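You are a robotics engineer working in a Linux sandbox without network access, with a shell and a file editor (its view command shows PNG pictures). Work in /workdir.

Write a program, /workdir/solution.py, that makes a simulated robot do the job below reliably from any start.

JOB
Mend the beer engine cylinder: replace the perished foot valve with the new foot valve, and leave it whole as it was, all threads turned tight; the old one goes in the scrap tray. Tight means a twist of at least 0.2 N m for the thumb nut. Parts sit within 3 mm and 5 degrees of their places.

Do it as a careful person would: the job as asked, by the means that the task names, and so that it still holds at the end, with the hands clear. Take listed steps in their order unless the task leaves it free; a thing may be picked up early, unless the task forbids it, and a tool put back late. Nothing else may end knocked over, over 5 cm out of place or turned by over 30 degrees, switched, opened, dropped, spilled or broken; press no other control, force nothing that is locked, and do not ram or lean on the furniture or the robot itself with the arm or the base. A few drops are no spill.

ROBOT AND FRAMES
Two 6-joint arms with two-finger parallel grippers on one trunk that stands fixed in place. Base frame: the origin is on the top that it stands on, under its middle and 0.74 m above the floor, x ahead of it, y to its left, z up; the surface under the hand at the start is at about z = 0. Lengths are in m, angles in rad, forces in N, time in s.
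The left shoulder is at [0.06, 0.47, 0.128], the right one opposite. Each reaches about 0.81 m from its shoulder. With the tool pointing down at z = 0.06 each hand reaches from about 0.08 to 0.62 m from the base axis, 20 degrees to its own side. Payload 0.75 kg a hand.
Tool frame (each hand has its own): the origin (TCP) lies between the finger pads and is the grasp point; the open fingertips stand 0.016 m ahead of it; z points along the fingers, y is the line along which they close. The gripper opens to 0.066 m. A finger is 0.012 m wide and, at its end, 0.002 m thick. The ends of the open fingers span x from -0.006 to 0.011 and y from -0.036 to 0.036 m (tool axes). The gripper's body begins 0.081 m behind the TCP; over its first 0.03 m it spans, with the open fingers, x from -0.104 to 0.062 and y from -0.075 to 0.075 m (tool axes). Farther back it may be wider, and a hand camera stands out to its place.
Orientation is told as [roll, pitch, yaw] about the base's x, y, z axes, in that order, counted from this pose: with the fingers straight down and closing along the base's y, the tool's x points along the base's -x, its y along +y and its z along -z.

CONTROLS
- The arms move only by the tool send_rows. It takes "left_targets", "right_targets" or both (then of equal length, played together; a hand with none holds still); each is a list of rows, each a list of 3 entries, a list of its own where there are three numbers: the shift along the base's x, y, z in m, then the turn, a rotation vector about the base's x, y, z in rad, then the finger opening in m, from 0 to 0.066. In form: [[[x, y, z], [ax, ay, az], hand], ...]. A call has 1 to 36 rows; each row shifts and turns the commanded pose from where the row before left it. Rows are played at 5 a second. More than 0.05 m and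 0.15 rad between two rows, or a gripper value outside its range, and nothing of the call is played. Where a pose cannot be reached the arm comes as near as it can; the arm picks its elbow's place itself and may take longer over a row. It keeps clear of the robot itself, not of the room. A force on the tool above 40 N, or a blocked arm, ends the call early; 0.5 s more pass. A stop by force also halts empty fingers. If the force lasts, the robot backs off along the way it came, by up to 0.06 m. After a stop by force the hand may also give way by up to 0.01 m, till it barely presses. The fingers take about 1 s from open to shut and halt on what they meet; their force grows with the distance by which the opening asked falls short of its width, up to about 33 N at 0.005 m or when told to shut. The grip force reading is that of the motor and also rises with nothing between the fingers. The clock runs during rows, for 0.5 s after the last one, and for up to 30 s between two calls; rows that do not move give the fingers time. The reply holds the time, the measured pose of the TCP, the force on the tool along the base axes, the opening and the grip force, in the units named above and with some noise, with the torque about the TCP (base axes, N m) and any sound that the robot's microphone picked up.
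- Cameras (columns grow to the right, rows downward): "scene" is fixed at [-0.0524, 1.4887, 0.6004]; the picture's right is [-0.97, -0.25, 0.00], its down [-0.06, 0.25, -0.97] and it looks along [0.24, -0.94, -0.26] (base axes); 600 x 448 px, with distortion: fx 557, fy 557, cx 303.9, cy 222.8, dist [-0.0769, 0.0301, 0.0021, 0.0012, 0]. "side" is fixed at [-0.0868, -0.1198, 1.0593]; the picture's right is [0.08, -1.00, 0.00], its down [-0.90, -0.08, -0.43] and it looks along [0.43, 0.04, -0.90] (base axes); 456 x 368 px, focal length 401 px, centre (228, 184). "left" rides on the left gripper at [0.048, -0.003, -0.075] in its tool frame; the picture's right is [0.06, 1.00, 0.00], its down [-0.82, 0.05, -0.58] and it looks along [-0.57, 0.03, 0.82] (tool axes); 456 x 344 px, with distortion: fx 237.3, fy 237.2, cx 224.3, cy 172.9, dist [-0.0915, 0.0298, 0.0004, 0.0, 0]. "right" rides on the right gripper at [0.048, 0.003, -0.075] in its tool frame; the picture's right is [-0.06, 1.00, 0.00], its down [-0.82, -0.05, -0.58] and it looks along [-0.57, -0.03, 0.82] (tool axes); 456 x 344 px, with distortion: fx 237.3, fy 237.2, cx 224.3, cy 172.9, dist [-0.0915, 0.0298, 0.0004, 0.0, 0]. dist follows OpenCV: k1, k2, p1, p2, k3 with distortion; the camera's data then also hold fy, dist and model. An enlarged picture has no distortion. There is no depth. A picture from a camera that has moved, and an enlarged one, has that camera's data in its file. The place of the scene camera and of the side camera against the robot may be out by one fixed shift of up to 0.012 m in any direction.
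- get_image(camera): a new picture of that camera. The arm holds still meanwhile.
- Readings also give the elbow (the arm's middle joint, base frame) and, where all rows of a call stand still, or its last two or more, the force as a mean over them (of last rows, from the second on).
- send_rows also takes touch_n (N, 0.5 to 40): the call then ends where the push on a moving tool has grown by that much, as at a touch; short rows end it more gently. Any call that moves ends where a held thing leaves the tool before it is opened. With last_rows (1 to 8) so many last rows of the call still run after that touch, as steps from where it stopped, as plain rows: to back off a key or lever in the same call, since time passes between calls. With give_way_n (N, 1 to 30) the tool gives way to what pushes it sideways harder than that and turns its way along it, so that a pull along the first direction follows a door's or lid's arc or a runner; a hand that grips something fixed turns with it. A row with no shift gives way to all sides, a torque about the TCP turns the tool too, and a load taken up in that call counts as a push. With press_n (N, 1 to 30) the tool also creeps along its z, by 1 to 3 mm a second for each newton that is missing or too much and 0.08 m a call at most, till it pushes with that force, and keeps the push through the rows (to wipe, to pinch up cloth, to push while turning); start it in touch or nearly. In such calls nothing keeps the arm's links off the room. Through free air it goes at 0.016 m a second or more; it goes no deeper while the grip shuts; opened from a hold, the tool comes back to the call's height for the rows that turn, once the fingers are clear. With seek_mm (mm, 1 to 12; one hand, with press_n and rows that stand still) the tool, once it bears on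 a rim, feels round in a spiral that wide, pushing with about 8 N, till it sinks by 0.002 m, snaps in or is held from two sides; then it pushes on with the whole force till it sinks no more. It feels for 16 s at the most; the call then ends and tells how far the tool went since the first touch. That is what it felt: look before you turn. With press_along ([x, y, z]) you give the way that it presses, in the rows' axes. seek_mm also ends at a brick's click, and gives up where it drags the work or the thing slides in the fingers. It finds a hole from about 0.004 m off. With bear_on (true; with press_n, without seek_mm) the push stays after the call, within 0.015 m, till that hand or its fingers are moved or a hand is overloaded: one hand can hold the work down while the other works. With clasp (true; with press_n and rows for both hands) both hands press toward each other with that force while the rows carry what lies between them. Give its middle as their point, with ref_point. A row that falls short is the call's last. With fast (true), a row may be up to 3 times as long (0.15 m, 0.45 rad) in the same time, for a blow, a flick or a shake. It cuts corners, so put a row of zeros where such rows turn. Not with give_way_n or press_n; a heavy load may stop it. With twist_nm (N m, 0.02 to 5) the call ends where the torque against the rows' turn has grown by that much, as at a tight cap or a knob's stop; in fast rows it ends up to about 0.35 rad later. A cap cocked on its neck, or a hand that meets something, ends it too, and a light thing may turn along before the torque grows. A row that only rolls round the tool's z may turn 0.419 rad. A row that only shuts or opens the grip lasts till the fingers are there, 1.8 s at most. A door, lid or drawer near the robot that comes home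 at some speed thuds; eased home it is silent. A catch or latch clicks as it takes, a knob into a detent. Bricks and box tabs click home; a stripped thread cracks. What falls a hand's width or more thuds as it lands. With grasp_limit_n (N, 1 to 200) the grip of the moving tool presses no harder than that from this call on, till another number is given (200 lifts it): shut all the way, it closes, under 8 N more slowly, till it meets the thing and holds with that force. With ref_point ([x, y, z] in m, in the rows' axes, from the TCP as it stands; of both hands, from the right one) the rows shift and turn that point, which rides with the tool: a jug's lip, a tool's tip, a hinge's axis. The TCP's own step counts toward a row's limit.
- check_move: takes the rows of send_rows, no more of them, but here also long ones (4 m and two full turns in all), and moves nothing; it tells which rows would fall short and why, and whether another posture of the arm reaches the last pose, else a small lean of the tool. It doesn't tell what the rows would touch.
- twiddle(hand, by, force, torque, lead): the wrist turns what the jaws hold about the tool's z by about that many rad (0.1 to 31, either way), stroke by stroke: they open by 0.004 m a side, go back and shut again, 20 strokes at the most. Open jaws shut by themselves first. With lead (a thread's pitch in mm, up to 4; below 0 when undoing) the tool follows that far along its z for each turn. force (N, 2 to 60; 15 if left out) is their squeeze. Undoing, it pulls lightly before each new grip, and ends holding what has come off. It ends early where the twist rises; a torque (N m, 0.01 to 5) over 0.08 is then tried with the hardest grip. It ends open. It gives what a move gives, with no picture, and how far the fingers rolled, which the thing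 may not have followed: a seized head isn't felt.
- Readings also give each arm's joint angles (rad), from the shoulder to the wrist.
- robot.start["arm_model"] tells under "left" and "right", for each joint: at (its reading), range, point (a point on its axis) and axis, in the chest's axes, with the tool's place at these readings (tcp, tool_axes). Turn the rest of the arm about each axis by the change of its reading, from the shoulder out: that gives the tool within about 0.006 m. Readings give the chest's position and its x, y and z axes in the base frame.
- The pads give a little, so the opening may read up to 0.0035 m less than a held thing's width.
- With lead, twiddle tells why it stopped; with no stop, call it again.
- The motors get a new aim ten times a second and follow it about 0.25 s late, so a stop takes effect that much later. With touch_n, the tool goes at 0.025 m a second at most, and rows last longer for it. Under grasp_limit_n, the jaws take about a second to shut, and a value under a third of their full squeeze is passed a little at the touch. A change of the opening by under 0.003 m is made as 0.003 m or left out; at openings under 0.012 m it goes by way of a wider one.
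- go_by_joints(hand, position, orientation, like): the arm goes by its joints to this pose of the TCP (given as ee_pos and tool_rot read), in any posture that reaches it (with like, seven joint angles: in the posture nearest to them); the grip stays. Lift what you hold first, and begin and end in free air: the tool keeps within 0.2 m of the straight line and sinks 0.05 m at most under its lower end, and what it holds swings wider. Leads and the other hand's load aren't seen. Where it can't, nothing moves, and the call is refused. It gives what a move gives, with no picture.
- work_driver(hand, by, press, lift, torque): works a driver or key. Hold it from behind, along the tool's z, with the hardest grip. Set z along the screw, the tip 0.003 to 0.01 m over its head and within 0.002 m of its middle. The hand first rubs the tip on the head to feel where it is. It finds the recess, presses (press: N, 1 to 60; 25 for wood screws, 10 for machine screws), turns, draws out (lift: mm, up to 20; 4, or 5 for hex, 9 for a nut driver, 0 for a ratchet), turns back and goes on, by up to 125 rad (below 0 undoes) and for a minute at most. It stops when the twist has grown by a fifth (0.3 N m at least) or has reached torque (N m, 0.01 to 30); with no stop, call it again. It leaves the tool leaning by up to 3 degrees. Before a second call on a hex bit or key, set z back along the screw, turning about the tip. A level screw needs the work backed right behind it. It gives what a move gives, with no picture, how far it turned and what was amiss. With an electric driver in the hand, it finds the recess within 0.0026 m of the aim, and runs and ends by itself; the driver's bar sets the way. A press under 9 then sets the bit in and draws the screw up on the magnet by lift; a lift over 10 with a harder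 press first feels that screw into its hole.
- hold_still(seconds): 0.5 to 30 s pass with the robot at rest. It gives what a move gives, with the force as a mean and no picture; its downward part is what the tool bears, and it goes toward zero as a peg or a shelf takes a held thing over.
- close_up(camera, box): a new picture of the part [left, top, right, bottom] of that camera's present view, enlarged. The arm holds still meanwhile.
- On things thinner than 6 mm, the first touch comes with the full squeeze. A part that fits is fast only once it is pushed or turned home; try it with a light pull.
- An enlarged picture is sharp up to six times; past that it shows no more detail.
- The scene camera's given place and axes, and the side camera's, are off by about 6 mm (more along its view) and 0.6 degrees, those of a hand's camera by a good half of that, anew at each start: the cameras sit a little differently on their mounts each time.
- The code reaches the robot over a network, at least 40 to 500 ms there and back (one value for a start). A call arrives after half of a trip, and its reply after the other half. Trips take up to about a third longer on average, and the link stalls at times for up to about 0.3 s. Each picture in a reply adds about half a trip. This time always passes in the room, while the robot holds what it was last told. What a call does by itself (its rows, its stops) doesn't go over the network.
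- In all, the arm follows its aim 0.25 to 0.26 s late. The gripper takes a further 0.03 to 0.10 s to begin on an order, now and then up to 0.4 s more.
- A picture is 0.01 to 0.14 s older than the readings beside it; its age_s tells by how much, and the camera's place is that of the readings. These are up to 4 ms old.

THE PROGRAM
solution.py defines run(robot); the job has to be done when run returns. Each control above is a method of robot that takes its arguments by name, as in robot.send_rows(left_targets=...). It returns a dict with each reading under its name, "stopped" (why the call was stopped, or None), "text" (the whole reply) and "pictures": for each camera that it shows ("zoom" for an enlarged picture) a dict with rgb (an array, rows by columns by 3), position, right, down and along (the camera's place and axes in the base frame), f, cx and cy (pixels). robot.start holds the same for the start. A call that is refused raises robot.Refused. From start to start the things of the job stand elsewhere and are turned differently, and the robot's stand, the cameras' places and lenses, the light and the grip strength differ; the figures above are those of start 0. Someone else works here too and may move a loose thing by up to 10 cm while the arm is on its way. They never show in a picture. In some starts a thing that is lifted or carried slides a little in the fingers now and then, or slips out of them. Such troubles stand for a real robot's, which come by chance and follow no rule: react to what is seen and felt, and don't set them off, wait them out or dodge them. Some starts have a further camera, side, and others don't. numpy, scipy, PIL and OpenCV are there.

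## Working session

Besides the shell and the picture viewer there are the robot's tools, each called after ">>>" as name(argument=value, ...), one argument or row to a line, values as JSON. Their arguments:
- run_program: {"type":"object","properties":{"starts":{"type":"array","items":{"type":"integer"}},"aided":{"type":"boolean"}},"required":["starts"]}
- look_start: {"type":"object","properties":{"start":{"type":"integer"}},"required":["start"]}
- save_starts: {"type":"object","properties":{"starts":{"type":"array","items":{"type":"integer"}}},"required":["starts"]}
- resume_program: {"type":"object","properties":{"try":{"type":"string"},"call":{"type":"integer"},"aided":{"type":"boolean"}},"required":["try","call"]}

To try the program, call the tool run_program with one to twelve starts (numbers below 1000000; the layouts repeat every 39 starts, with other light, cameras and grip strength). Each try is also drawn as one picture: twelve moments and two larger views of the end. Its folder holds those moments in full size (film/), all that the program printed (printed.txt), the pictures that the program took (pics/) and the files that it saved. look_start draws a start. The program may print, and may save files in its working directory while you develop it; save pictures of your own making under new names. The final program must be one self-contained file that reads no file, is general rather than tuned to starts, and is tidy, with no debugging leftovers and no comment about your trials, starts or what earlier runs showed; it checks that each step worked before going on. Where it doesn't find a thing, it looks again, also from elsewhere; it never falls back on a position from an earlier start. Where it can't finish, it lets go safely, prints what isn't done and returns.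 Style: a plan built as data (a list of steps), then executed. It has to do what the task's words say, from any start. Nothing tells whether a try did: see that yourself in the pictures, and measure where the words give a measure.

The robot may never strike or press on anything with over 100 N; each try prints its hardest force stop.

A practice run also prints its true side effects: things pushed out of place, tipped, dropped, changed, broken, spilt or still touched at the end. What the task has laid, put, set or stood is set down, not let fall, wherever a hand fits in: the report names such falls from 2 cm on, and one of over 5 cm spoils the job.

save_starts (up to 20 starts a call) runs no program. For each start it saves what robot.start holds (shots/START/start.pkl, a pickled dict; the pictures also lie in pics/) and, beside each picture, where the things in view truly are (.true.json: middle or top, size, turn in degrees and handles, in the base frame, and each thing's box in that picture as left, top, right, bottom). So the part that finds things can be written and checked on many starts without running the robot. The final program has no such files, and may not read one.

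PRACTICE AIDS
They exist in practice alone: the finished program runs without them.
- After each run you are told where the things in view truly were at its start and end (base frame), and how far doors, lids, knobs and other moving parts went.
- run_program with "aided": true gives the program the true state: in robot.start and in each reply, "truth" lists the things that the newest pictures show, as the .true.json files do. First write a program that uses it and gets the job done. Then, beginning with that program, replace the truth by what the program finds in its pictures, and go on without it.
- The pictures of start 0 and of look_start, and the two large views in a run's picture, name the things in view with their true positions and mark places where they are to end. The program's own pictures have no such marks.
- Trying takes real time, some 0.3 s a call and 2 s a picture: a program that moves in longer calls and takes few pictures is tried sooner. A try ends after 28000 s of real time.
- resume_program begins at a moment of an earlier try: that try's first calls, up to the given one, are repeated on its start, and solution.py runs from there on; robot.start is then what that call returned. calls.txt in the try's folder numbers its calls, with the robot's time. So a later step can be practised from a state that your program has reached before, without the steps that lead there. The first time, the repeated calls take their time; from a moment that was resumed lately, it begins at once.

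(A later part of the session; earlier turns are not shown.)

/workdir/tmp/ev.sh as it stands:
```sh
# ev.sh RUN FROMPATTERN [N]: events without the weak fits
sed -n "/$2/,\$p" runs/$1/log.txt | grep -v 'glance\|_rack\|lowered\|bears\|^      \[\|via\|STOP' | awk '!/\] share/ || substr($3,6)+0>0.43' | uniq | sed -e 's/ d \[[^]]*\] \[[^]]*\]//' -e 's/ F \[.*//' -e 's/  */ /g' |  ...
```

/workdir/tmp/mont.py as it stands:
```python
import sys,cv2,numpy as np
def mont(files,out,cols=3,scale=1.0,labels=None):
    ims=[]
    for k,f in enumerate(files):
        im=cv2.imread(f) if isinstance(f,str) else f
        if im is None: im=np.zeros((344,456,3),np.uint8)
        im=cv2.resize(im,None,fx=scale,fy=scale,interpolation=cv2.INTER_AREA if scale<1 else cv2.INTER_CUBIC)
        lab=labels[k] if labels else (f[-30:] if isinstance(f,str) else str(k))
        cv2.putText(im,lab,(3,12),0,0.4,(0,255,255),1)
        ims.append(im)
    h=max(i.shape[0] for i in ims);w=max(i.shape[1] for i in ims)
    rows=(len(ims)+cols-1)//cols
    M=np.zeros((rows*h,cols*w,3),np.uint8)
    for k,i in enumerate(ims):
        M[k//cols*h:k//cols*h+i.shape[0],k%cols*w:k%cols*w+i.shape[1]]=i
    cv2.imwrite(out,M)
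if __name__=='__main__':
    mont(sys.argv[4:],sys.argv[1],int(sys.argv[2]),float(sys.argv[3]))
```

>>> run_program(
  starts=[427,428,429,430,431,432,433,434,435,436,437,438],
)

```text
start 427: the program ran to its end; ended at 1251 s after 818 calls; force stops 0; side effects: none; picture: runs/067_start427/film.png
truly, at the start (base frame, m): foot valve middle [0.208, 0.278, 0.017], turned -159.0 degrees; valve cage middle [0.288, 0.177, 0.047], turned -92.0 degrees; steel barrel middle [0.288, 0.177, 0.097], turned -92.0 degrees; piston middle [0.288, 0.176, 0.136], turned -92.0 degrees; top cover middle [0.288, 0.177, 0.165], turned -92.0 degrees; thumb nut middle [0.29, 0.226, 0.172], turned -92.0 degrees; thumb nut middle [0.287, 0.127, 0.172], turned -92.0 degrees; scrap tray top [0.416, 0.208, 0.004], turned 164.0 degrees; tasting glass middle [0.309, -0.63, 0.035], turned 88.0 degrees; tasting glass middle [0.221, -0.627, 0.035], turned 88.0 degrees; tasting glass middle [0.397, -0.633, 0.035], turned 88.0 degrees; scrap tray middle [0.416, 0.208, 0.013], turned 164.0 degrees; valve spindle middle [0.35, -0.226, 0.043], turned 88.0 degrees; coil spring middle [0.292, -0.224, 0.037], turned 88.0 degrees; red miniature middle [0.393, -0.718, 0.053], turned -92.0 degrees; leaflet middle [0.589, -0.354, 0.133], turned -92.0 degrees
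truly, at the end (base frame, m): foot valve middle [0.289, 0.177, 0.035], turned -39.0 degrees; valve cage middle [0.288, 0.178, 0.047], turned -92.0 degrees; steel barrel middle [0.288, 0.177, 0.097], turned -92.0 degrees; piston middle [0.288, 0.178, 0.136], turned -92.0 degrees; top cover middle [0.288, 0.177, 0.165], turned -92.0 degrees; thumb nut middle [0.29, 0.226, 0.172], turned 41.0 degrees; thumb nut middle [0.287, 0.127, 0.172], turned 25.0 degrees; perished foot valve middle [0.418, 0.209, 0.021], turned -70.0 degrees; scrap tray top [0.417, 0.208, 0.004], turned 164.0 degrees; tasting glass middle [0.309, -0.63, 0.035], turned 88.0 degrees; tasting glass middle [0.221, -0.627, 0.035], turned 88.0 degrees; tasting glass middle [0.397, -0.633, 0.035], turned 88.0 degrees; scrap tray middle [0.417, 0.208, 0.013], turned 164.0 degrees; valve spindle middle [0.35, -0.226, 0.043], turned 88.0 degrees; coil spring middle [0.292, -0.224, 0.037], turned 88.0 degrees; red miniature middle [0.393, -0.718, 0.053], turned -92.0 degrees
The cylinder is whole again with its new valve, and the old one is in the scrap tray.

start 428: the program ran to its end; ended at 1123 s after 744 calls; force stops 0; side effects: none; picture: runs/067_start428/film.png
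truly, at the start (base frame, m): foot valve middle [0.266, 0.305, 0.017], turned -33.0 degrees; valve cage middle [0.21, 0.188, 0.047], turned -85.0 degrees; steel barrel middle [0.21, 0.188, 0.097], turned -85.0 degrees; piston middle [0.21, 0.188, 0.136], turned -85.0 degrees; top cover middle [0.21, 0.188, 0.165], turned -85.0 degrees; thumb nut middle [0.206, 0.237, 0.172], turned -85.0 degrees; thumb nut middle [0.214, 0.138, 0.172], turned -85.0 degrees; scrap tray top [0.342, 0.024, 0.004], turned -142.0 degrees; tasting glass middle [0.326, -0.611, 0.035], turned 95.0 degrees; tasting glass middle [0.238, -0.618, 0.035], turned 95.0 degrees; tasting glass middle [0.413, -0.603, 0.035], turned 95.0 degrees; leaflet middle [0.505, 0.297, 0.133], turned -84.0 degrees; red miniature middle [0.419, -0.688, 0.053], turned -85.0 degrees; valve spindle middle [0.319, -0.205, 0.043], turned 95.0 degrees; coil spring middle [0.261, -0.21, 0.037], turned 95.0 degrees; leaflet middle [0.571, -0.304, 0.133], turned -85.0 degrees
truly, at the end (base frame, m): foot valve middle [0.211, 0.188, 0.035], turned -94.0 degrees; valve cage middle [0.211, 0.188, 0.047], turned -86.0 degrees; steel barrel middle [0.21, 0.189, 0.097], turned -86.0 degrees; piston middle [0.21, 0.188, 0.136], turned -86.0 degrees; top cover middle [0.211, 0.188, 0.165], turned -86.0 degrees; thumb nut middle [0.206, 0.237, 0.172], turned 68.0 degrees; thumb nut middle [0.214, 0.138, 0.172], turned -40.0 degrees; perished foot valve middle [0.342, 0.024, 0.021], turned -92.0 degrees; scrap tray top [0.342, 0.024, 0.004], turned -142.0 degrees; tasting glass middle [0.326, -0.611, 0.035], turned 95.0 degrees; tasting glass middle [0.238, -0.618, 0.035], turned 95.0 degrees; leaflet middle [0.505, 0.297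, 0.133], turned -84.0 degrees; tasting glass middle [0.413, -0.603, 0.035], turned 95.0 degrees; red miniature middle [0.419, -0.688, 0.053], turned -85.0 degrees; valve spindle middle [0.319, -0.205, 0.043], turned 95.0 degrees; coil spring middle [0.261, -0.21, 0.037], turned 95.0 degrees
The cylinder is whole again with its new valve, and the old one is in the scrap tray.

start 429: the program ran to its end; ended at 1128 s after 821 calls; force stops 0; side effects: none; picture: runs/067_start429/film.png
truly, at the start (base frame, m): foot valve middle [0.47, 0.219, 0.017], turned 52.0 degrees; valve cage middle [0.3, 0.162, 0.047], turned -94.0 degrees; steel barrel middle [0.3, 0.162, 0.097], turned -94.0 degrees; piston middle [0.3, 0.161, 0.136], turned -94.0 degrees; top cover middle [0.3, 0.162, 0.165], turned -94.0 degrees; thumb nut middle [0.304, 0.211, 0.172], turned -94.0 degrees; thumb nut middle [0.296, 0.112, 0.172], turned -94.0 degrees; scrap tray top [0.414, 0.114, 0.004], turned 49.0 degrees; tasting glass middle [0.285, -0.645, 0.035], turned 86.0 degrees; tasting glass middle [0.373, -0.652, 0.035], turned 86.0 degrees; tasting glass middle [0.197, -0.638, 0.035], turned 86.0 degrees; valve spindle middle [0.344, -0.243, 0.043], turned 86.0 degrees; coil spring middle [0.286, -0.239, 0.037], turned 86.0 degrees; leaflet middle [0.577, -0.382, 0.133], turned -94.0 degrees; red miniature middle [0.365, -0.736, 0.053], turned -94.0 degrees; sealing ring middle [0.29, -0.181, 0.033], turned 86.0 degrees
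truly, at the end (base frame, m): foot valve middle [0.301, 0.162, 0.035], turned 24.0 degrees; valve cage middle [0.301, 0.162, 0.047], turned -94.0 degrees; steel barrel middle [0.3, 0.162, 0.097], turned -94.0 degrees; piston middle [0.301, 0.161, 0.136], turned -95.0 degrees; top cover middle [0.3, 0.162, 0.165], turned -94.0 degrees; thumb nut middle [0.304, 0.211, 0.172], turned 6.0 degrees; thumb nut middle [0.296, 0.112, 0.172], turned -111.0 degrees; perished foot valve middle [0.414, 0.113, 0.021], turned -79.0 degrees; scrap tray top [0.414, 0.114, 0.004], turned 49.0 degrees; tasting glass middle [0.285, -0.645, 0.035], turned 86.0 degrees; tasting glass middle [0.373, -0.652, 0.035], turned 86.0 degrees; tasting glass middle [0.197, -0.638, 0.035], turned 86.0 degrees; valve spindle middle [0.344, -0.243, 0.043], turned 86.0 degrees; coil spring middle [0.286, -0.239, 0.037], turned 86.0 degrees; leaflet middle [0.577, -0.382, 0.133], turned -94.0 degrees; red miniature middle [0.365, -0.736, 0.053], turned -94.0 degrees
Trouble while trying to take off the left nut: the arm was stopped (stopped in row 1 (left hand): the held thing left the tool; the commanded pose is now the measured one)
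Trouble while trying to take off the left nut: the arm was stopped (stopped in row 7 (left hand): the held thing left the tool; the commanded pose is now the measured one)
Trouble while trying to put back the cover: the arm was stopped (stopped in row 3 (left hand): the held thing left the tool; the commanded pose is now the measured one)
Trouble while trying to run the left nut down: the fingers did not get the left nut
The cylinder is whole again with its new valve, and the old one is in the scrap tray.

start 430: the program ran to its end; ended at 1360 s after 885 calls; force stops 0; side effects: none; picture: runs/067_start430/film.png
truly, at the start (base frame, m): foot valve middle [0.344, 0.364, 0.014], turned 38.0 degrees; steel barrel middle [0.225, 0.242, 0.097], turned -88.0 degrees; piston middle [0.225, 0.242, 0.136], turned -88.0 degrees; top cover middle [0.225, 0.242, 0.165], turned -88.0 degrees; thumb nut middle [0.223, 0.292, 0.172], turned -88.0 degrees; thumb nut middle [0.227, 0.192, 0.172], turned -88.0 degrees; scrap tray top [0.36, 0.081, 0.004], turned -119.0 degrees; tasting glass middle [0.307, -0.561, 0.035], turned 92.0 degrees; tasting glass middle [0.219, -0.564, 0.035], turned 92.0 degrees; tasting glass middle [0.395, -0.557, 0.035], turned 92.0 degrees; red miniature middle [0.398, -0.642, 0.053], turned -88.0 degrees; leaflet middle [0.537, 0.202, 0.133], turned -88.0 degrees; blue miniature middle [0.4, -0.708, 0.053], turned -88.0 degrees; leaflet middle [0.565, -0.264, 0.133], turned -88.0 degrees; green miniature middle [0.403, -0.774, 0.053], turned -88.0 degrees; valve spindle middle [0.317, -0.155, 0.043], turned 92.0 degrees
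truly, at the end (base frame, m): foot valve middle [0.225, 0.242, 0.035], turned -171.0 degrees; valve cage middle [0.225, 0.242, 0.047], turned -88.0 degrees; steel barrel middle [0.225, 0.243, 0.097], turned -87.0 degrees; piston middle [0.225, 0.242, 0.136], turned -87.0 degrees; top cover middle [0.225, 0.242, 0.165], turned -88.0 degrees; thumb nut middle [0.223, 0.292, 0.172], turned -14.0 degrees; thumb nut middle [0.227, 0.192, 0.172], turned 52.0 degrees; perished foot valve middle [0.36, 0.083, 0.021], turned -87.0 degrees; scrap tray top [0.36, 0.081, 0.004], turned -119.0 degrees; tasting glass middle [0.307, -0.561, 0.035], turned 92.0 degrees; tasting glass middle [0.219, -0.564, 0.035], turned 92.0 degrees; tasting glass middle [0.395, -0.557, 0.035], turned 92.0 degrees; red miniature middle [0.398, -0.642, 0.053], turned -88.0 degrees; blue miniature middle [0.4, -0.708, 0.053], turned -88.0 degrees; leaflet middle [0.537, 0.202, 0.133], turned -88.0 degrees; leaflet middle [0.565, -0.264, 0.133], turned -88.0 degrees
Trouble while trying to stand the new valve upright: the arm was stopped (stopped in row 10 (left hand): the held thing left the tool; the commanded pose is now the measured one)
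The cylinder is whole again with its new valve, and the old one is in the scrap tray.

start 431: the program ran to its end; ended at 1122 s after 771 calls; force stops 0; side effects: none; picture: runs/067_start431/film.png
truly, at the start (base frame, m): foot valve middle [0.392, 0.24, 0.017], turned -17.0 degrees; valve cage middle [0.284, 0.203, 0.047], turned -87.0 degrees; steel barrel middle [0.284, 0.203, 0.097], turned -87.0 degrees; piston middle [0.284, 0.203, 0.136], turned -87.0 degrees; top cover middle [0.284, 0.203, 0.165], turned -87.0 degrees; thumb nut middle [0.282, 0.253, 0.172], turned -87.0 degrees; thumb nut middle [0.286, 0.153, 0.172], turned -87.0 degrees; scrap tray top [0.207, 0.06, 0.004], turned 148.0 degrees; tasting glass middle [0.279, -0.603, 0.035], turned 93.0 degrees; tasting glass middle [0.367, -0.599, 0.035], turned 93.0 degrees; tasting glass middle [0.455, -0.595, 0.035], turned 93.0 degrees; red miniature middle [0.458, -0.68, 0.053], turned -87.0 degrees; coil spring middle [0.318, -0.196, 0.037], turned 93.0 degrees; valve spindle middle [0.376, -0.193, 0.043], turned 93.0 degrees; blue miniature middle [0.461, -0.746, 0.053], turned -87.0 degrees; leaflet middle [0.625, -0.303, 0.133], turned -87.0 degrees
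truly, at the end (base frame, m): foot valve middle [0.283, 0.204, 0.035], turned 0.0 degrees; valve cage middle [0.283, 0.202, 0.047], turned 167.0 degrees; steel barrel middle [0.283, 0.203, 0.097], turned -87.0 degrees; piston middle [0.283, 0.203, 0.136], turned -87.0 degrees; top cover middle [0.283, 0.203, 0.165], turned -88.0 degrees; thumb nut middle [0.282, 0.253, 0.172], turned -146.0 degrees; thumb nut middle [0.286, 0.153, 0.172], turned -49.0 degrees; perished foot valve middle [0.192, 0.09, 0.018], turned 179.0 degrees; scrap tray top [0.208, 0.06, 0.004], turned 148.0 degrees; tasting glass middle [0.279, -0.603, 0.035], turned 93.0 degrees; tasting glass middle [0.367, -0.599, 0.035], turned 93.0 degrees; tasting glass middle [0.455, -0.595, 0.035], turned 93.0 degrees; red miniature middle [0.458, -0.68, 0.053], turned -87.0 degrees; coil spring middle [0.318, -0.196, 0.037], turned 93.0 degrees; valve spindle middle [0.376, -0.193, 0.043], turned 93.0 degrees; leaflet middle [0.556, 0.182, 0.133], turned -88.0 degrees
Trouble while trying to fit the new valve: the fingers did not get the new valve
Trouble while trying to fit the new valve: the hand has no room at the new valve
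The cylinder is whole again with its new valve, and the old one is in the scrap tray.

start 432: the program ran to its end; ended at 1239 s after 904 calls; force stops 0; side effects: none; picture: runs/067_start432/film.png
truly, at the start (base frame, m): foot valve middle [0.226, 0.297, 0.017], turned 22.0 degrees; steel barrel middle [0.295, 0.186, 0.097], turned -84.0 degrees; piston middle [0.295, 0.186, 0.136], turned -84.0 degrees; top cover middle [0.295, 0.186, 0.165], turned -84.0 degrees; thumb nut middle [0.29, 0.236, 0.172], turned -84.0 degrees; thumb nut middle [0.3, 0.136, 0.172], turned -84.0 degrees; scrap tray top [0.375, 0.03, 0.004], turned -129.0 degrees; tasting glass middle [0.342, -0.619, 0.035], turned 96.0 degrees; tasting glass middle [0.43, -0.609, 0.035], turned 96.0 degrees; tasting glass middle [0.517, -0.6, 0.035], turned 96.0 degrees; coil spring middle [0.355, -0.21, 0.037], turned 96.0 degrees; valve spindle middle [0.413, -0.204, 0.043], turned 96.0 degrees; red miniature middle [0.525, -0.684, 0.053], turned -84.0 degrees; leaflet middle [0.591, 0.177, 0.133], turned -87.0 degrees; sealing ring middle [0.349, -0.152, 0.033], turned 96.0 degrees; scrap tray middle [0.375, 0.03, 0.013], turned -129.0 degrees
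truly, at the end (base frame, m): foot valve middle [0.295, 0.187, 0.035], turned 130.0 degrees; valve cage middle [0.295, 0.186, 0.047], turned -85.0 degrees; steel barrel middle [0.296, 0.186, 0.097], turned -84.0 degrees; piston middle [0.296, 0.187, 0.136], turned -84.0 degrees; top cover middle [0.296, 0.187, 0.165], turned -84.0 degrees; thumb nut middle [0.29, 0.236, 0.172], turned 171.0 degrees; thumb nut middle [0.3, 0.136, 0.172], turned -5.0 degrees; perished foot valve middle [0.383, 0.027, 0.021], turned -86.0 degrees; scrap tray top [0.375, 0.03, 0.004], turned -129.0 degrees; tasting glass middle [0.342, -0.619, 0.035], turned 96.0 degrees; tasting glass middle [0.43, -0.609, 0.035], turned 96.0 degrees; tasting glass middle [0.517, -0.6, 0.035], turned 96.0 degrees; coil spring middle [0.355, -0.21, 0.037], turned 96.0 degrees; valve spindle middle [0.413, -0.204, 0.043], turned 96.0 degrees; red miniature middle [0.525, -0.684, 0.053], turned -84.0 degrees; sealing ring middle [0.349, -0.152, 0.033], turned 96.0 degrees
Trouble while trying to fit the new valve: the arm was stopped (stopped in row 6 (left hand): the held thing left the tool; the commanded pose is now the measured one)
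Trouble while trying to put back the cover: the arm was stopped (stopped in row 9 (left hand): the held thing left the tool; the commanded pose is now the measured one)
The cylinder is whole again with its new valve, and the old one is in the scrap tray.

start 433: the program ran to its end; ended at 3118 s after 1197 calls; force stops 3, the hardest at 50 N; side effects: none; picture: runs/067_start433/film.png
truly, at the start (base frame, m): foot valve middle [0.332, 0.313, 0.017], turned -177.0 degrees; valve cage middle [0.291, 0.185, 0.047], turned -94.0 degrees; steel barrel middle [0.291, 0.185, 0.097], turned -94.0 degrees; piston middle [0.291, 0.185, 0.136], turned -94.0 degrees; top cover middle [0.291, 0.185, 0.165], turned -94.0 degrees; thumb nut middle [0.294, 0.235, 0.172], turned -94.0 degrees; thumb nut middle [0.288, 0.135, 0.172], turned -94.0 degrees; scrap tray top [0.221, 0.005, 0.004], turned 112.0 degrees; tasting glass middle [0.286, -0.621, 0.035], turned 86.0 degrees; tasting glass middle [0.374, -0.627, 0.035], turned 86.0 degrees; tasting glass middle [0.199, -0.615, 0.035], turned 86.0 degrees; red miniature middle [0.368, -0.712, 0.053], turned -94.0 degrees; leaflet middle [0.575, -0.354, 0.133], turned -94.0 degrees; valve spindle middle [0.34, -0.219, 0.043], turned 86.0 degrees; coil spring middle [0.282, -0.215, 0.037], turned 86.0 degrees; leaflet middle [0.593, 0.176, 0.133], turned -98.0 degrees
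truly, at the end (base frame, m): foot valve middle [0.291, 0.186, 0.035], turned -114.0 degrees; valve cage middle [0.291, 0.185, 0.047], turned -94.0 degrees; steel barrel middle [0.396, 0.271, 0.028], turned 75.0 degrees; piston middle [0.291, 0.185, 0.136], turned -105.0 degrees; top cover middle [0.291, 0.185, 0.1], turned -93.0 degrees; thumb nut middle [0.14, 0.132, 0.007], turned 165.0 degrees; thumb nut middle [0.152, 0.199, 0.007], turned 140.0 degrees; perished foot valve middle [0.222, 0.004, 0.021], turned -102.0 degrees; scrap tray top [0.221, 0.005, 0.004], turned 112.0 degrees; tasting glass middle [0.286, -0.621, 0.035], turned 86.0 degrees; tasting glass middle [0.374, -0.627, 0.035], turned 86.0 degrees; tasting glass middle [0.199, -0.615, 0.035], turned 86.0 degrees; red miniature middle [0.368, -0.712, 0.053], turned -94.0 degrees; leaflet middle [0.575, -0.354, 0.133], turned -94.0 degrees; valve spindle middle [0.34, -0.219, 0.043], turned 86.0 degrees; coil spring middle [0.282, -0.215, 0.037], turned 86.0 degrees
Trouble while trying to fit the new valve: the fingers did not get the new valve
Trouble while trying to fit the new valve: the hand has no room at the new valve
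Trouble while trying to fit the new valve: the arm was stopped (stopped in row 18 (left hand): the held thing left the tool; the commanded pose is now the measured one)
Trouble while trying to put back the piston: the piston was not made out in the fingers
Trouble while trying to put back the cover: the cover does not sit in its place
Trouble while trying to put back the cover: the hand has no room at the cover
Trouble while trying to put back the cover: something is in the way of the hand
Trouble while trying to put back the cover: the arm was stopped (stopped in row 5 (left hand): the force on the tool passed its limit at 50 N (the readings are from after the stop); the commanded pose is now the measured one)
Trouble while trying to put back the cover: the arm was stopped (stopped in row 5 (left hand): the force on the tool passed its limit at 46 N (the readings are from after the stop); the commanded pose is now the measured one)
Trouble while trying to put back the cover: something is in the way of the hand
Trouble while trying to put back the cover: something is in the way of the hand
Trouble while trying to put back the cover: the arm was stopped (stopped in row 5 (left hand): the force on the tool passed its limit at 48 N (the readings are from after the stop); the commanded pose is now the measured one)
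Not done: put back the cover; run the left nut down; run the right nut down; tighten the nuts; make sure that the cylinder is whole; make sure that the perished valve is in the scrap tray; take the hand clear

start 434: the program ran to its end; ended at 1255 s after 931 calls; force stops 0; side effects: none; picture: runs/067_start434/film.png
truly, at the start (base frame, m): foot valve middle [0.518, 0.295, 0.014], turned 65.0 degrees; valve cage middle [0.295, 0.164, 0.047], turned -96.0 degrees; steel barrel middle [0.295, 0.164, 0.097], turned -96.0 degrees; piston middle [0.295, 0.164, 0.136], turned -96.0 degrees; top cover middle [0.295, 0.164, 0.165], turned -96.0 degrees; thumb nut middle [0.3, 0.214, 0.172], turned -96.0 degrees; thumb nut middle [0.29, 0.115, 0.172], turned -96.0 degrees; scrap tray top [0.358, 0.018, 0.004], turned -74.0 degrees; leaflet middle [0.555, -0.387, 0.133], turned -96.0 degrees; tasting glass middle [0.343, -0.651, 0.035], turned 84.0 degrees; tasting glass middle [0.255, -0.641, 0.035], turned 84.0 degrees; valve spindle middle [0.326, -0.241, 0.043], turned 84.0 degrees; coil spring middle [0.268, -0.235, 0.037], turned 84.0 degrees; measure badge middle [0.332, -0.186, 0.022], turned -96.0 degrees; sealing ring middle [0.275, -0.177, 0.033], turned 84.0 degrees; leaflet middle [0.612, 0.13, 0.133], turned -96.0 degrees
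truly, at the end (base frame, m): foot valve middle [0.294, 0.165, 0.035], turned 124.0 degrees; valve cage middle [0.294, 0.165, 0.047], turned -98.0 degrees; steel barrel middle [0.295, 0.166, 0.097], turned 28.0 degrees; piston middle [0.295, 0.166, 0.136], turned -94.0 degrees; top cover middle [0.295, 0.165, 0.165], turned -97.0 degrees; thumb nut middle [0.3, 0.214, 0.172], turned 68.0 degrees; thumb nut middle [0.29, 0.115, 0.172], turned 169.0 degrees; perished foot valve middle [0.358, 0.019, 0.021], turned -90.0 degrees; scrap tray top [0.358, 0.018, 0.004], turned -74.0 degrees; leaflet middle [0.555, -0.387, 0.133], turned -96.0 degrees; tasting glass middle [0.343, -0.651, 0.035], turned 84.0 degrees; tasting glass middle [0.255, -0.641, 0.035], turned 84.0 degrees; valve spindle middle [0.326, -0.241, 0.043], turned 84.0 degrees; coil spring middle [0.268, -0.235, 0.037], turned 84.0 degrees; measure badge middle [0.332, -0.186, 0.022], turned -96.0 degrees; sealing ring middle [0.275, -0.177, 0.033], turned 84.0 degrees
Trouble while trying to take off the barrel: the arm was stopped (stopped in row 8 (left hand): the held thing left the tool; the commanded pose is now the measured one)
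The cylinder is whole again with its new valve, and the old one is in the scrap tray.

start 435: the program ran to its end; ended at 1037 s after 822 calls; force stops 0; side effects: none; picture: runs/067_start435/film.png
truly, at the start (base frame, m): foot valve middle [0.463, 0.183, 0.017], turned 37.0 degrees; valve cage middle [0.301, 0.167, 0.047], turned -97.0 degrees; steel barrel middle [0.301, 0.167, 0.097], turned -97.0 degrees; piston middle [0.301, 0.167, 0.136], turned -97.0 degrees; top cover middle [0.301, 0.167, 0.165], turned -97.0 degrees; thumb nut middle [0.307, 0.217, 0.172], turned -97.0 degrees; thumb nut middle [0.295, 0.118, 0.172], turned -97.0 degrees; scrap tray top [0.31, -0.036, 0.004], turned -127.0 degrees; leaflet middle [0.557, -0.387, 0.133], turned -97.0 degrees; tasting glass middle [0.342, -0.648, 0.035], turned 83.0 degrees; tasting glass middle [0.254, -0.638, 0.035], turned 83.0 degrees; valve spindle middle [0.329, -0.239, 0.043], turned 83.0 degrees; red miniature middle [0.331, -0.732, 0.053], turned -97.0 degrees; coil spring middle [0.271, -0.232, 0.037], turned 83.0 degrees; tasting glass middle [0.167, -0.627, 0.035], turned 83.0 degrees; measure badge middle [0.335, -0.183, 0.022], turned -97.0 degrees
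truly, at the end (base frame, m): foot valve middle [0.3, 0.167, 0.035], turned -9.0 degrees; valve cage middle [0.302, 0.168, 0.047], turned -97.0 degrees; steel barrel middle [0.302, 0.169, 0.097], turned -96.0 degrees; piston middle [0.302, 0.168, 0.136], turned -97.0 degrees; top cover middle [0.302, 0.168, 0.165], turned -97.0 degrees; thumb nut middle [0.307, 0.217, 0.172], turned 138.0 degrees; thumb nut middle [0.295, 0.118, 0.172], turned 16.0 degrees; perished foot valve middle [0.311, -0.038, 0.021], turned -96.0 degrees; scrap tray top [0.31, -0.036, 0.004], turned -127.0 degrees; leaflet middle [0.557, -0.387, 0.133], turned -97.0 degrees; tasting glass middle [0.342, -0.648, 0.035], turned 83.0 degrees; tasting glass middle [0.254, -0.638, 0.035], turned 83.0 degrees; valve spindle middle [0.329, -0.239, 0.043], turned 83.0 degrees; red miniature middle [0.331, -0.732, 0.053], turned -97.0 degrees; coil spring middle [0.271, -0.232, 0.037], turned 83.0 degrees; tasting glass middle [0.167, -0.627, 0.035], turned 83.0 degrees
The cylinder is whole again with its new valve, and the old one is in the scrap tray.

start 436: the program ran to its end; ended at 1029 s after 796 calls; force stops 0; side effects: none; picture: runs/067_start436/film.png
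truly, at the start (base frame, m): foot valve middle [0.122, 0.229, 0.017], turned 5.0 degrees; valve cage middle [0.297, 0.19, 0.047], turned -85.0 degrees; steel barrel middle [0.297, 0.19, 0.097], turned -85.0 degrees; piston middle [0.297, 0.19, 0.136], turned -85.0 degrees; top cover middle [0.297, 0.19, 0.165], turned -85.0 degrees; thumb nut middle [0.292, 0.24, 0.172], turned -85.0 degrees; thumb nut middle [0.301, 0.14, 0.172], turned -85.0 degrees; scrap tray top [0.428, 0.021, 0.004], turned 143.0 degrees; tasting glass middle [0.329, -0.615, 0.035], turned 95.0 degrees; tasting glass middle [0.416, -0.607, 0.035], turned 95.0 degrees; leaflet middle [0.601, 0.266, 0.133], turned -88.0 degrees; tasting glass middle [0.504, -0.599, 0.035], turned 95.0 degrees; coil spring middle [0.349, -0.207, 0.037], turned 95.0 degrees; valve spindle middle [0.407, -0.201, 0.043], turned 95.0 degrees; red miniature middle [0.511, -0.684, 0.053], turned -85.0 degrees; sealing ring middle [0.344, -0.149, 0.033], turned 95.0 degrees
truly, at the end (base frame, m): foot valve middle [0.297, 0.191, 0.035], turned 31.0 degrees; valve cage middle [0.297, 0.191, 0.047], turned -84.0 degrees; steel barrel middle [0.297, 0.192, 0.097], turned -82.0 degrees; piston middle [0.297, 0.191, 0.136], turned -81.0 degrees; top cover middle [0.297, 0.191, 0.165], turned -85.0 degrees; thumb nut middle [0.292, 0.24, 0.172], turned -108.0 degrees; thumb nut middle [0.301, 0.14, 0.172], turned 70.0 degrees; perished foot valve middle [0.413, 0.031, 0.021], turned -83.0 degrees; scrap tray top [0.428, 0.021, 0.004], turned 143.0 degrees; tasting glass middle [0.329, -0.615, 0.035], turned 95.0 degrees; tasting glass middle [0.416, -0.607, 0.035], turned 95.0 degrees; tasting glass middle [0.504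, -0.599, 0.035], turned 95.0 degrees; coil spring middle [0.349, -0.207, 0.037], turned 95.0 degrees; valve spindle middle [0.407, -0.201, 0.043], turned 95.0 degrees; red miniature middle [0.511, -0.684, 0.053], turned -85.0 degrees; leaflet middle [0.601, 0.266, 0.133], turned -88.0 degrees
The cylinder is whole again with its new valve, and the old one is in the scrap tray.

start 437: the program ran to its end; ended at 1211 s after 832 calls; force stops 0; side effects: none; picture: runs/067_start437/film.png
truly, at the start (base frame, m): foot valve middle [0.355, 0.034, 0.017], turned 20.0 degrees; valve cage middle [0.264, 0.191, 0.047], turned -87.0 degrees; steel barrel middle [0.264, 0.191, 0.097], turned -87.0 degrees; piston middle [0.264, 0.191, 0.136], turned -87.0 degrees; top cover middle [0.264, 0.191, 0.165], turned -87.0 degrees; thumb nut middle [0.261, 0.241, 0.172], turned -87.0 degrees; thumb nut middle [0.266, 0.141, 0.172], turned -87.0 degrees; scrap tray top [0.379, 0.253, 0.004], turned 154.0 degrees; tasting glass middle [0.35, -0.611, 0.035], turned 93.0 degrees; tasting glass middle [0.262, -0.615, 0.035], turned 93.0 degrees; tasting glass middle [0.438, -0.607, 0.035], turned 93.0 degrees; red miniature middle [0.441, -0.691, 0.053], turned -87.0 degrees; coil spring middle [0.3, -0.208, 0.037], turned 93.0 degrees; valve spindle middle [0.358, -0.205, 0.043], turned 93.0 degrees; scrap tray middle [0.379, 0.253, 0.013], turned 154.0 degrees; leaflet middle [0.607, -0.313, 0.133], turned -87.0 degrees
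truly, at the end (base frame, m): foot valve middle [0.264, 0.191, 0.035], turned 19.0 degrees; valve cage middle [0.263, 0.19, 0.047], turned -87.0 degrees; steel barrel middle [0.263, 0.19, 0.097], turned -87.0 degrees; piston middle [0.264, 0.19, 0.136], turned -87.0 degrees; top cover middle [0.263, 0.19, 0.165], turned -87.0 degrees; thumb nut middle [0.261, 0.241, 0.172], turned 147.0 degrees; thumb nut middle [0.266, 0.141, 0.172], turned 26.0 degrees; perished foot valve middle [0.38, 0.253, 0.021], turned -70.0 degrees; scrap tray top [0.379, 0.253, 0.004], turned 154.0 degrees; tasting glass middle [0.35, -0.611, 0.035], turned 93.0 degrees; tasting glass middle [0.262, -0.615, 0.035], turned 93.0 degrees; scrap tray middle [0.379, 0.253, 0.013], turned 154.0 degrees; tasting glass middle [0.438, -0.607, 0.035], turned 93.0 degrees; red miniature middle [0.441, -0.691, 0.053], turned -87.0 degrees; coil spring middle [0.3, -0.208, 0.037], turned 93.0 degrees; valve spindle middle [0.358, -0.205, 0.043], turned 93.0 degrees
The cylinder is whole again with its new valve, and the old one is in the scrap tray.

start 438: the program ran to its end; ended at 1045 s after 750 calls; force stops 0; side effects: none; picture: runs/067_start438/film.png
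truly, at the start (base frame, m): foot valve middle [0.293, 0.328, 0.017], turned -32.0 degrees; valve cage middle [0.265, 0.183, 0.047], turned -92.0 degrees; steel barrel middle [0.265, 0.183, 0.097], turned -92.0 degrees; piston middle [0.265, 0.183, 0.136], turned -92.0 degrees; top cover middle [0.265, 0.183, 0.165], turned -92.0 degrees; thumb nut middle [0.267, 0.233, 0.172], turned -92.0 degrees; thumb nut middle [0.264, 0.133, 0.172], turned -92.0 degrees; scrap tray top [0.348, 0.036, 0.004], turned -67.0 degrees; tasting glass middle [0.286, -0.624, 0.035], turned 88.0 degrees; tasting glass middle [0.374, -0.627, 0.035], turned 88.0 degrees; tasting glass middle [0.198, -0.621, 0.035], turned 88.0 degrees; leaflet middle [0.56, 0.279, 0.133], turned -100.0 degrees; red miniature middle [0.37, -0.711, 0.053], turned -92.0 degrees; leaflet middle [0.566, -0.348, 0.133], turned -92.0 degrees; valve spindle middle [0.327, -0.22, 0.043], turned 88.0 degrees; coil spring middle [0.269, -0.218, 0.037], turned 88.0 degrees
truly, at the end (base frame, m): foot valve middle [0.265, 0.183, 0.035], turned -29.0 degrees; valve cage middle [0.265, 0.183, 0.047], turned -92.0 degrees; steel barrel middle [0.265, 0.184, 0.097], turned -92.0 degrees; piston middle [0.266, 0.183, 0.136], turned -92.0 degrees; top cover middle [0.265, 0.183, 0.165], turned -92.0 degrees; thumb nut middle [0.267, 0.233, 0.172], turned -38.0 degrees; thumb nut middle [0.264, 0.133, 0.172], turned -88.0 degrees; perished foot valve middle [0.348, 0.035, 0.021], turned -89.0 degrees; scrap tray top [0.348, 0.036, 0.004], turned -67.0 degrees; tasting glass middle [0.286, -0.624, 0.035], turned 88.0 degrees; tasting glass middle [0.374, -0.627, 0.035], turned 88.0 degrees; tasting glass middle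 [0.198, -0.621, 0.035], turned 88.0 degrees; leaflet middle [0.566, -0.348, 0.133], turned -92.0 degrees; red miniature middle [0.37, -0.711, 0.053], turned -92.0 degrees; valve spindle middle [0.327, -0.22, 0.043], turned 88.0 degrees; leaflet middle [0.56, 0.279, 0.133], turned -100.0 degrees
The cylinder is whole again with its new valve, and the old one is in the scrap tray.
```

```bash
cd /workdir && sh tmp/ev.sh 067_start433 '^STEP 11' 62 150
```

```text
STEP 11 put back the barrel t=814 call 464 cpu 89
 choose room 0.028 clutter 0.00 yaw -164.9 lean [ 0. -0.] at [-302.7 16.5 101.9]
 [103_barrel] share 0.69/0.63 n 240 at [-300. 18.1 -0.4] tilt 0.4 yaw -74.9
 grip at t=831 off [-0.6 -0.5 -0.2] [ 0.1 -0. 0.1]
 shut on barrel: 55.9
 choose room 0.028 clutter 0.00 yaw -89.9 lean [0.1 0.1] at [ 0. -2.8 141.8]
 [104_held] share 0.62/0.58 n 204 at [ 3.3 0.5 101. ] tilt 179.7 yaw 90.1
 [105_held] share 0.73/0.70 n 198 at [ 3.3 0.4 102.2] tilt 179.7 yaw 90.1
 [106_sight] share 0.80/0.76 n 108 
 gate 0.045 try 0 t=857 off [-0.6 -0.1 0.5] [-0.1 -0. -0.4]
 in? t=859 off [ 0.6 -0. -2.8] [ 0.1 -0.1 0.2]
 in? t=860 off [ 0. -0.4 -6.1] [-0.1 0.1 0.2]
 [107_sight] share 0.79/0.77 n 123 
 [108_barrel] share 0.65/0.57 n 240 at [-0.5 1. 39. ] tilt 0.4 yaw -0.2
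STEP 12 put back the piston t=866 call 501 cpu 90
 choose room 0.028 clutter 0.00 yaw -120.3 lean [-4.3 2.5] at [-221.9 -36.9 121.1]
 [109_piston] share 0.71/0.69 n 245 at [-220.9 -36.1 -0.6] tilt 0.1 yaw -30.3
 grip at t=880 off [-0.5 -0.3 -0.9] [-0.2 0.2 0.3]
 shut on piston: 8.9
 choose room 0.028 clutter 0.00 yaw -89.8 lean [-4.7 0.5] at [ 0.1 -0.7 178.7]
TROUBLE the piston was not made out in the fingers t 887.5 call 516 at [ 0.2 -3.3 311.7] ['seat:1971', 'check_load:1932']
 choose room 0.028 clutter 0.00 yaw -89.8 lean [-4.7 0.5] at [-251.9 -0.7 118.7]
 [113_piston] share 0.79/0.78 n 257 at [-253.9 6.6 -0.9] tilt 0.1 yaw 0.3
 choose room 0.028 clutter 0.00 yaw -89.7 lean [-5. -0.] at [-253.9 6. 121.2]
 [114_piston] share 0.77/0.74 n 245 at [-253.7 7. -0.4] tilt 0.1 yaw 0.3
 grip at t=918 off [ 0.5 0.3 -0.5] [0.1 0.1 0.1]
 shut on piston: 8.9
 choose room 0.028 clutter 0.00 yaw -89.9 lean [-4.7 0.1] at [ 0. -0.4 180.2]
 [115_held] share 0.72/0.66 n 174 at [ 9.5 0. 119.2] tilt 175.2 yaw 90.0
 [116_held] share 0.68/0.63 n 174 at [ 9.5 0.1 119.4] tilt 175.1 yaw 90.1
 [117_sight] share 0.80/0.79 n 116 
 gate 0.155 try 0 t=938 off [-2.4 0.3 0.9] [-0.1 0.3 -0.1]
 in? t=940 off [ 0.4 0.5 -1. ] [-0.2 0. -0.1]
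 in? t=941 off [ 0.6 -0.2 -6. ] [ 0.3 -0.1 -0.2]
 [118_sight] share 0.83/0.82 n 130 
 [119_piston] share 0.87/0.83 n 74 at [ 0.7 -0.6 58.6] tilt 0.1 yaw 0.0
STEP 13 put back the cover t=953 call 565 cpu 95
 choose room 0.028 clutter 0.00 yaw -45.2 lean [ 0. -0.] at [ 1.5 251.4 23.1]
 [120_cover] share 0.89/0.89 n 295 at [ 0.7 252.7 -0.3] tilt 0.3 yaw 44.9
 grip at t=964 off [-0.7 0.2 -0.5] [-0.1 0.3 0.3]
 shut on cover: 57.7
 choose room 0.028 clutter 0.00 yaw -89.6 lean [0.3 0.3] at [ 0.1 -1.3 171.9]
 [121_held] share 0.83/0.78 n 280 at [ 0.7 -0. 23.2] tilt 179.6 yaw 90.4
 [122_held] share 0.83/0.80 n 280 at [ 0.7 -0. 23.2] tilt 179.6 yaw 90.4
 gate 0.212 try 0 t=980 off [-0. -0. 0.1] [-0.5 -0.2 -0.1]
 in? t=981 off [-1.4 0.8 -1.7] [-0.3 0. -0.1]
 in? t=982 off [-1. 0.1 -6. ] [-0.1 0.2 -0.1]
 gate 0.171 try 0 t=990 off [ 0.3 -0.3 0.1] [-0.1 -0.4 0.1]
 in? t=991 off [-0. -0.5 -4. ] [-0.2 -0.1 0.2]
 in? t=993 off [-0.9 0.4 -8.3] [0.3 0.5 0.2]
 gate 0.155 try 0 t=995 off [-0.2 0.3 0.7] [0. 0.1 0. ]
 in? t=996 off [ 0. -0.1 -3. ] [-0. -0.1 -0.1]
 in? t=997 off [-0.1 -0.1 -7. ] [ 0. 0.1 -0.1]
 find cover
 [130_cover] share 0.49/0.48 n 119 at [ 53.3 -86.2 1.8] tilt 0.2 yaw 90.2
 [136_cover] share 0.46/0.44 n 111 at [ 1.9 28. 31. ] tilt 1.1 yaw 89.5
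 [137_cover] share 0.58/0.50 n 175 at [ 0. -34.3 69.6] tilt 177.6 yaw -91.3
 [139_cover] share 0.56/0.45 n 222 at [ 2. -34.7 64.2] tilt 164.6 yaw -89.6
 [142_cover] share 0.61/0.44 n 170 at [ 6.2 19.2 55.9] tilt 176.8 yaw -89.2
 [144_cover] share 0.51/0.44 n 247 at [-26.7 16.7 66.8] tilt 174.8 yaw -90.6
 [147_cover] share 0.53/0.47 n 146 at [41.2 1.4 59. ] tilt 92.9 yaw 46.9
 [148_cover] share 0.58/0.56 n 70 at [49.7 -7.6 40.3] tilt 92.7 yaw -70.8
```

```bash
cd /workdir && grep -A1 '11[012]_' runs/067_start433/log.txt | head -8 | cut -c1-160; python3 tmp/mont.py tmp/m.png 4 0.6 runs/067_start433/{108,109,110,111,112,115,118,119}_*.jpg
```

```text
  [110_held] share 0.32/0.27 n 177 d [ 1.6 -2.9 -0. ] [ 1.2  0.9 -0.5] at [ 12.1  -2.  118.2] tilt 174.3 yaw 89.7
      [0.32 0.31 0.29 0.3  0.25 0.2  0.17 0.17 0.18 0.1 ]
--
  [111_glance]
   choose room 0.028 clutter 0.00 yaw -89.8 lean [-4.7  0.5] at [-251.9   -0.7  118.7]
  [112_held] share 0.34/0.33 n 177 d [12.2 -2.3  1.2] [ 0.8  3.4 -0.3] at [ 22.7  -1.3 119.4] tilt 171.9 yaw 89.9
      [0.34 0.24 0.29 0.32 0.13 0.27 0.17 0.24 0.16 0.21]
```

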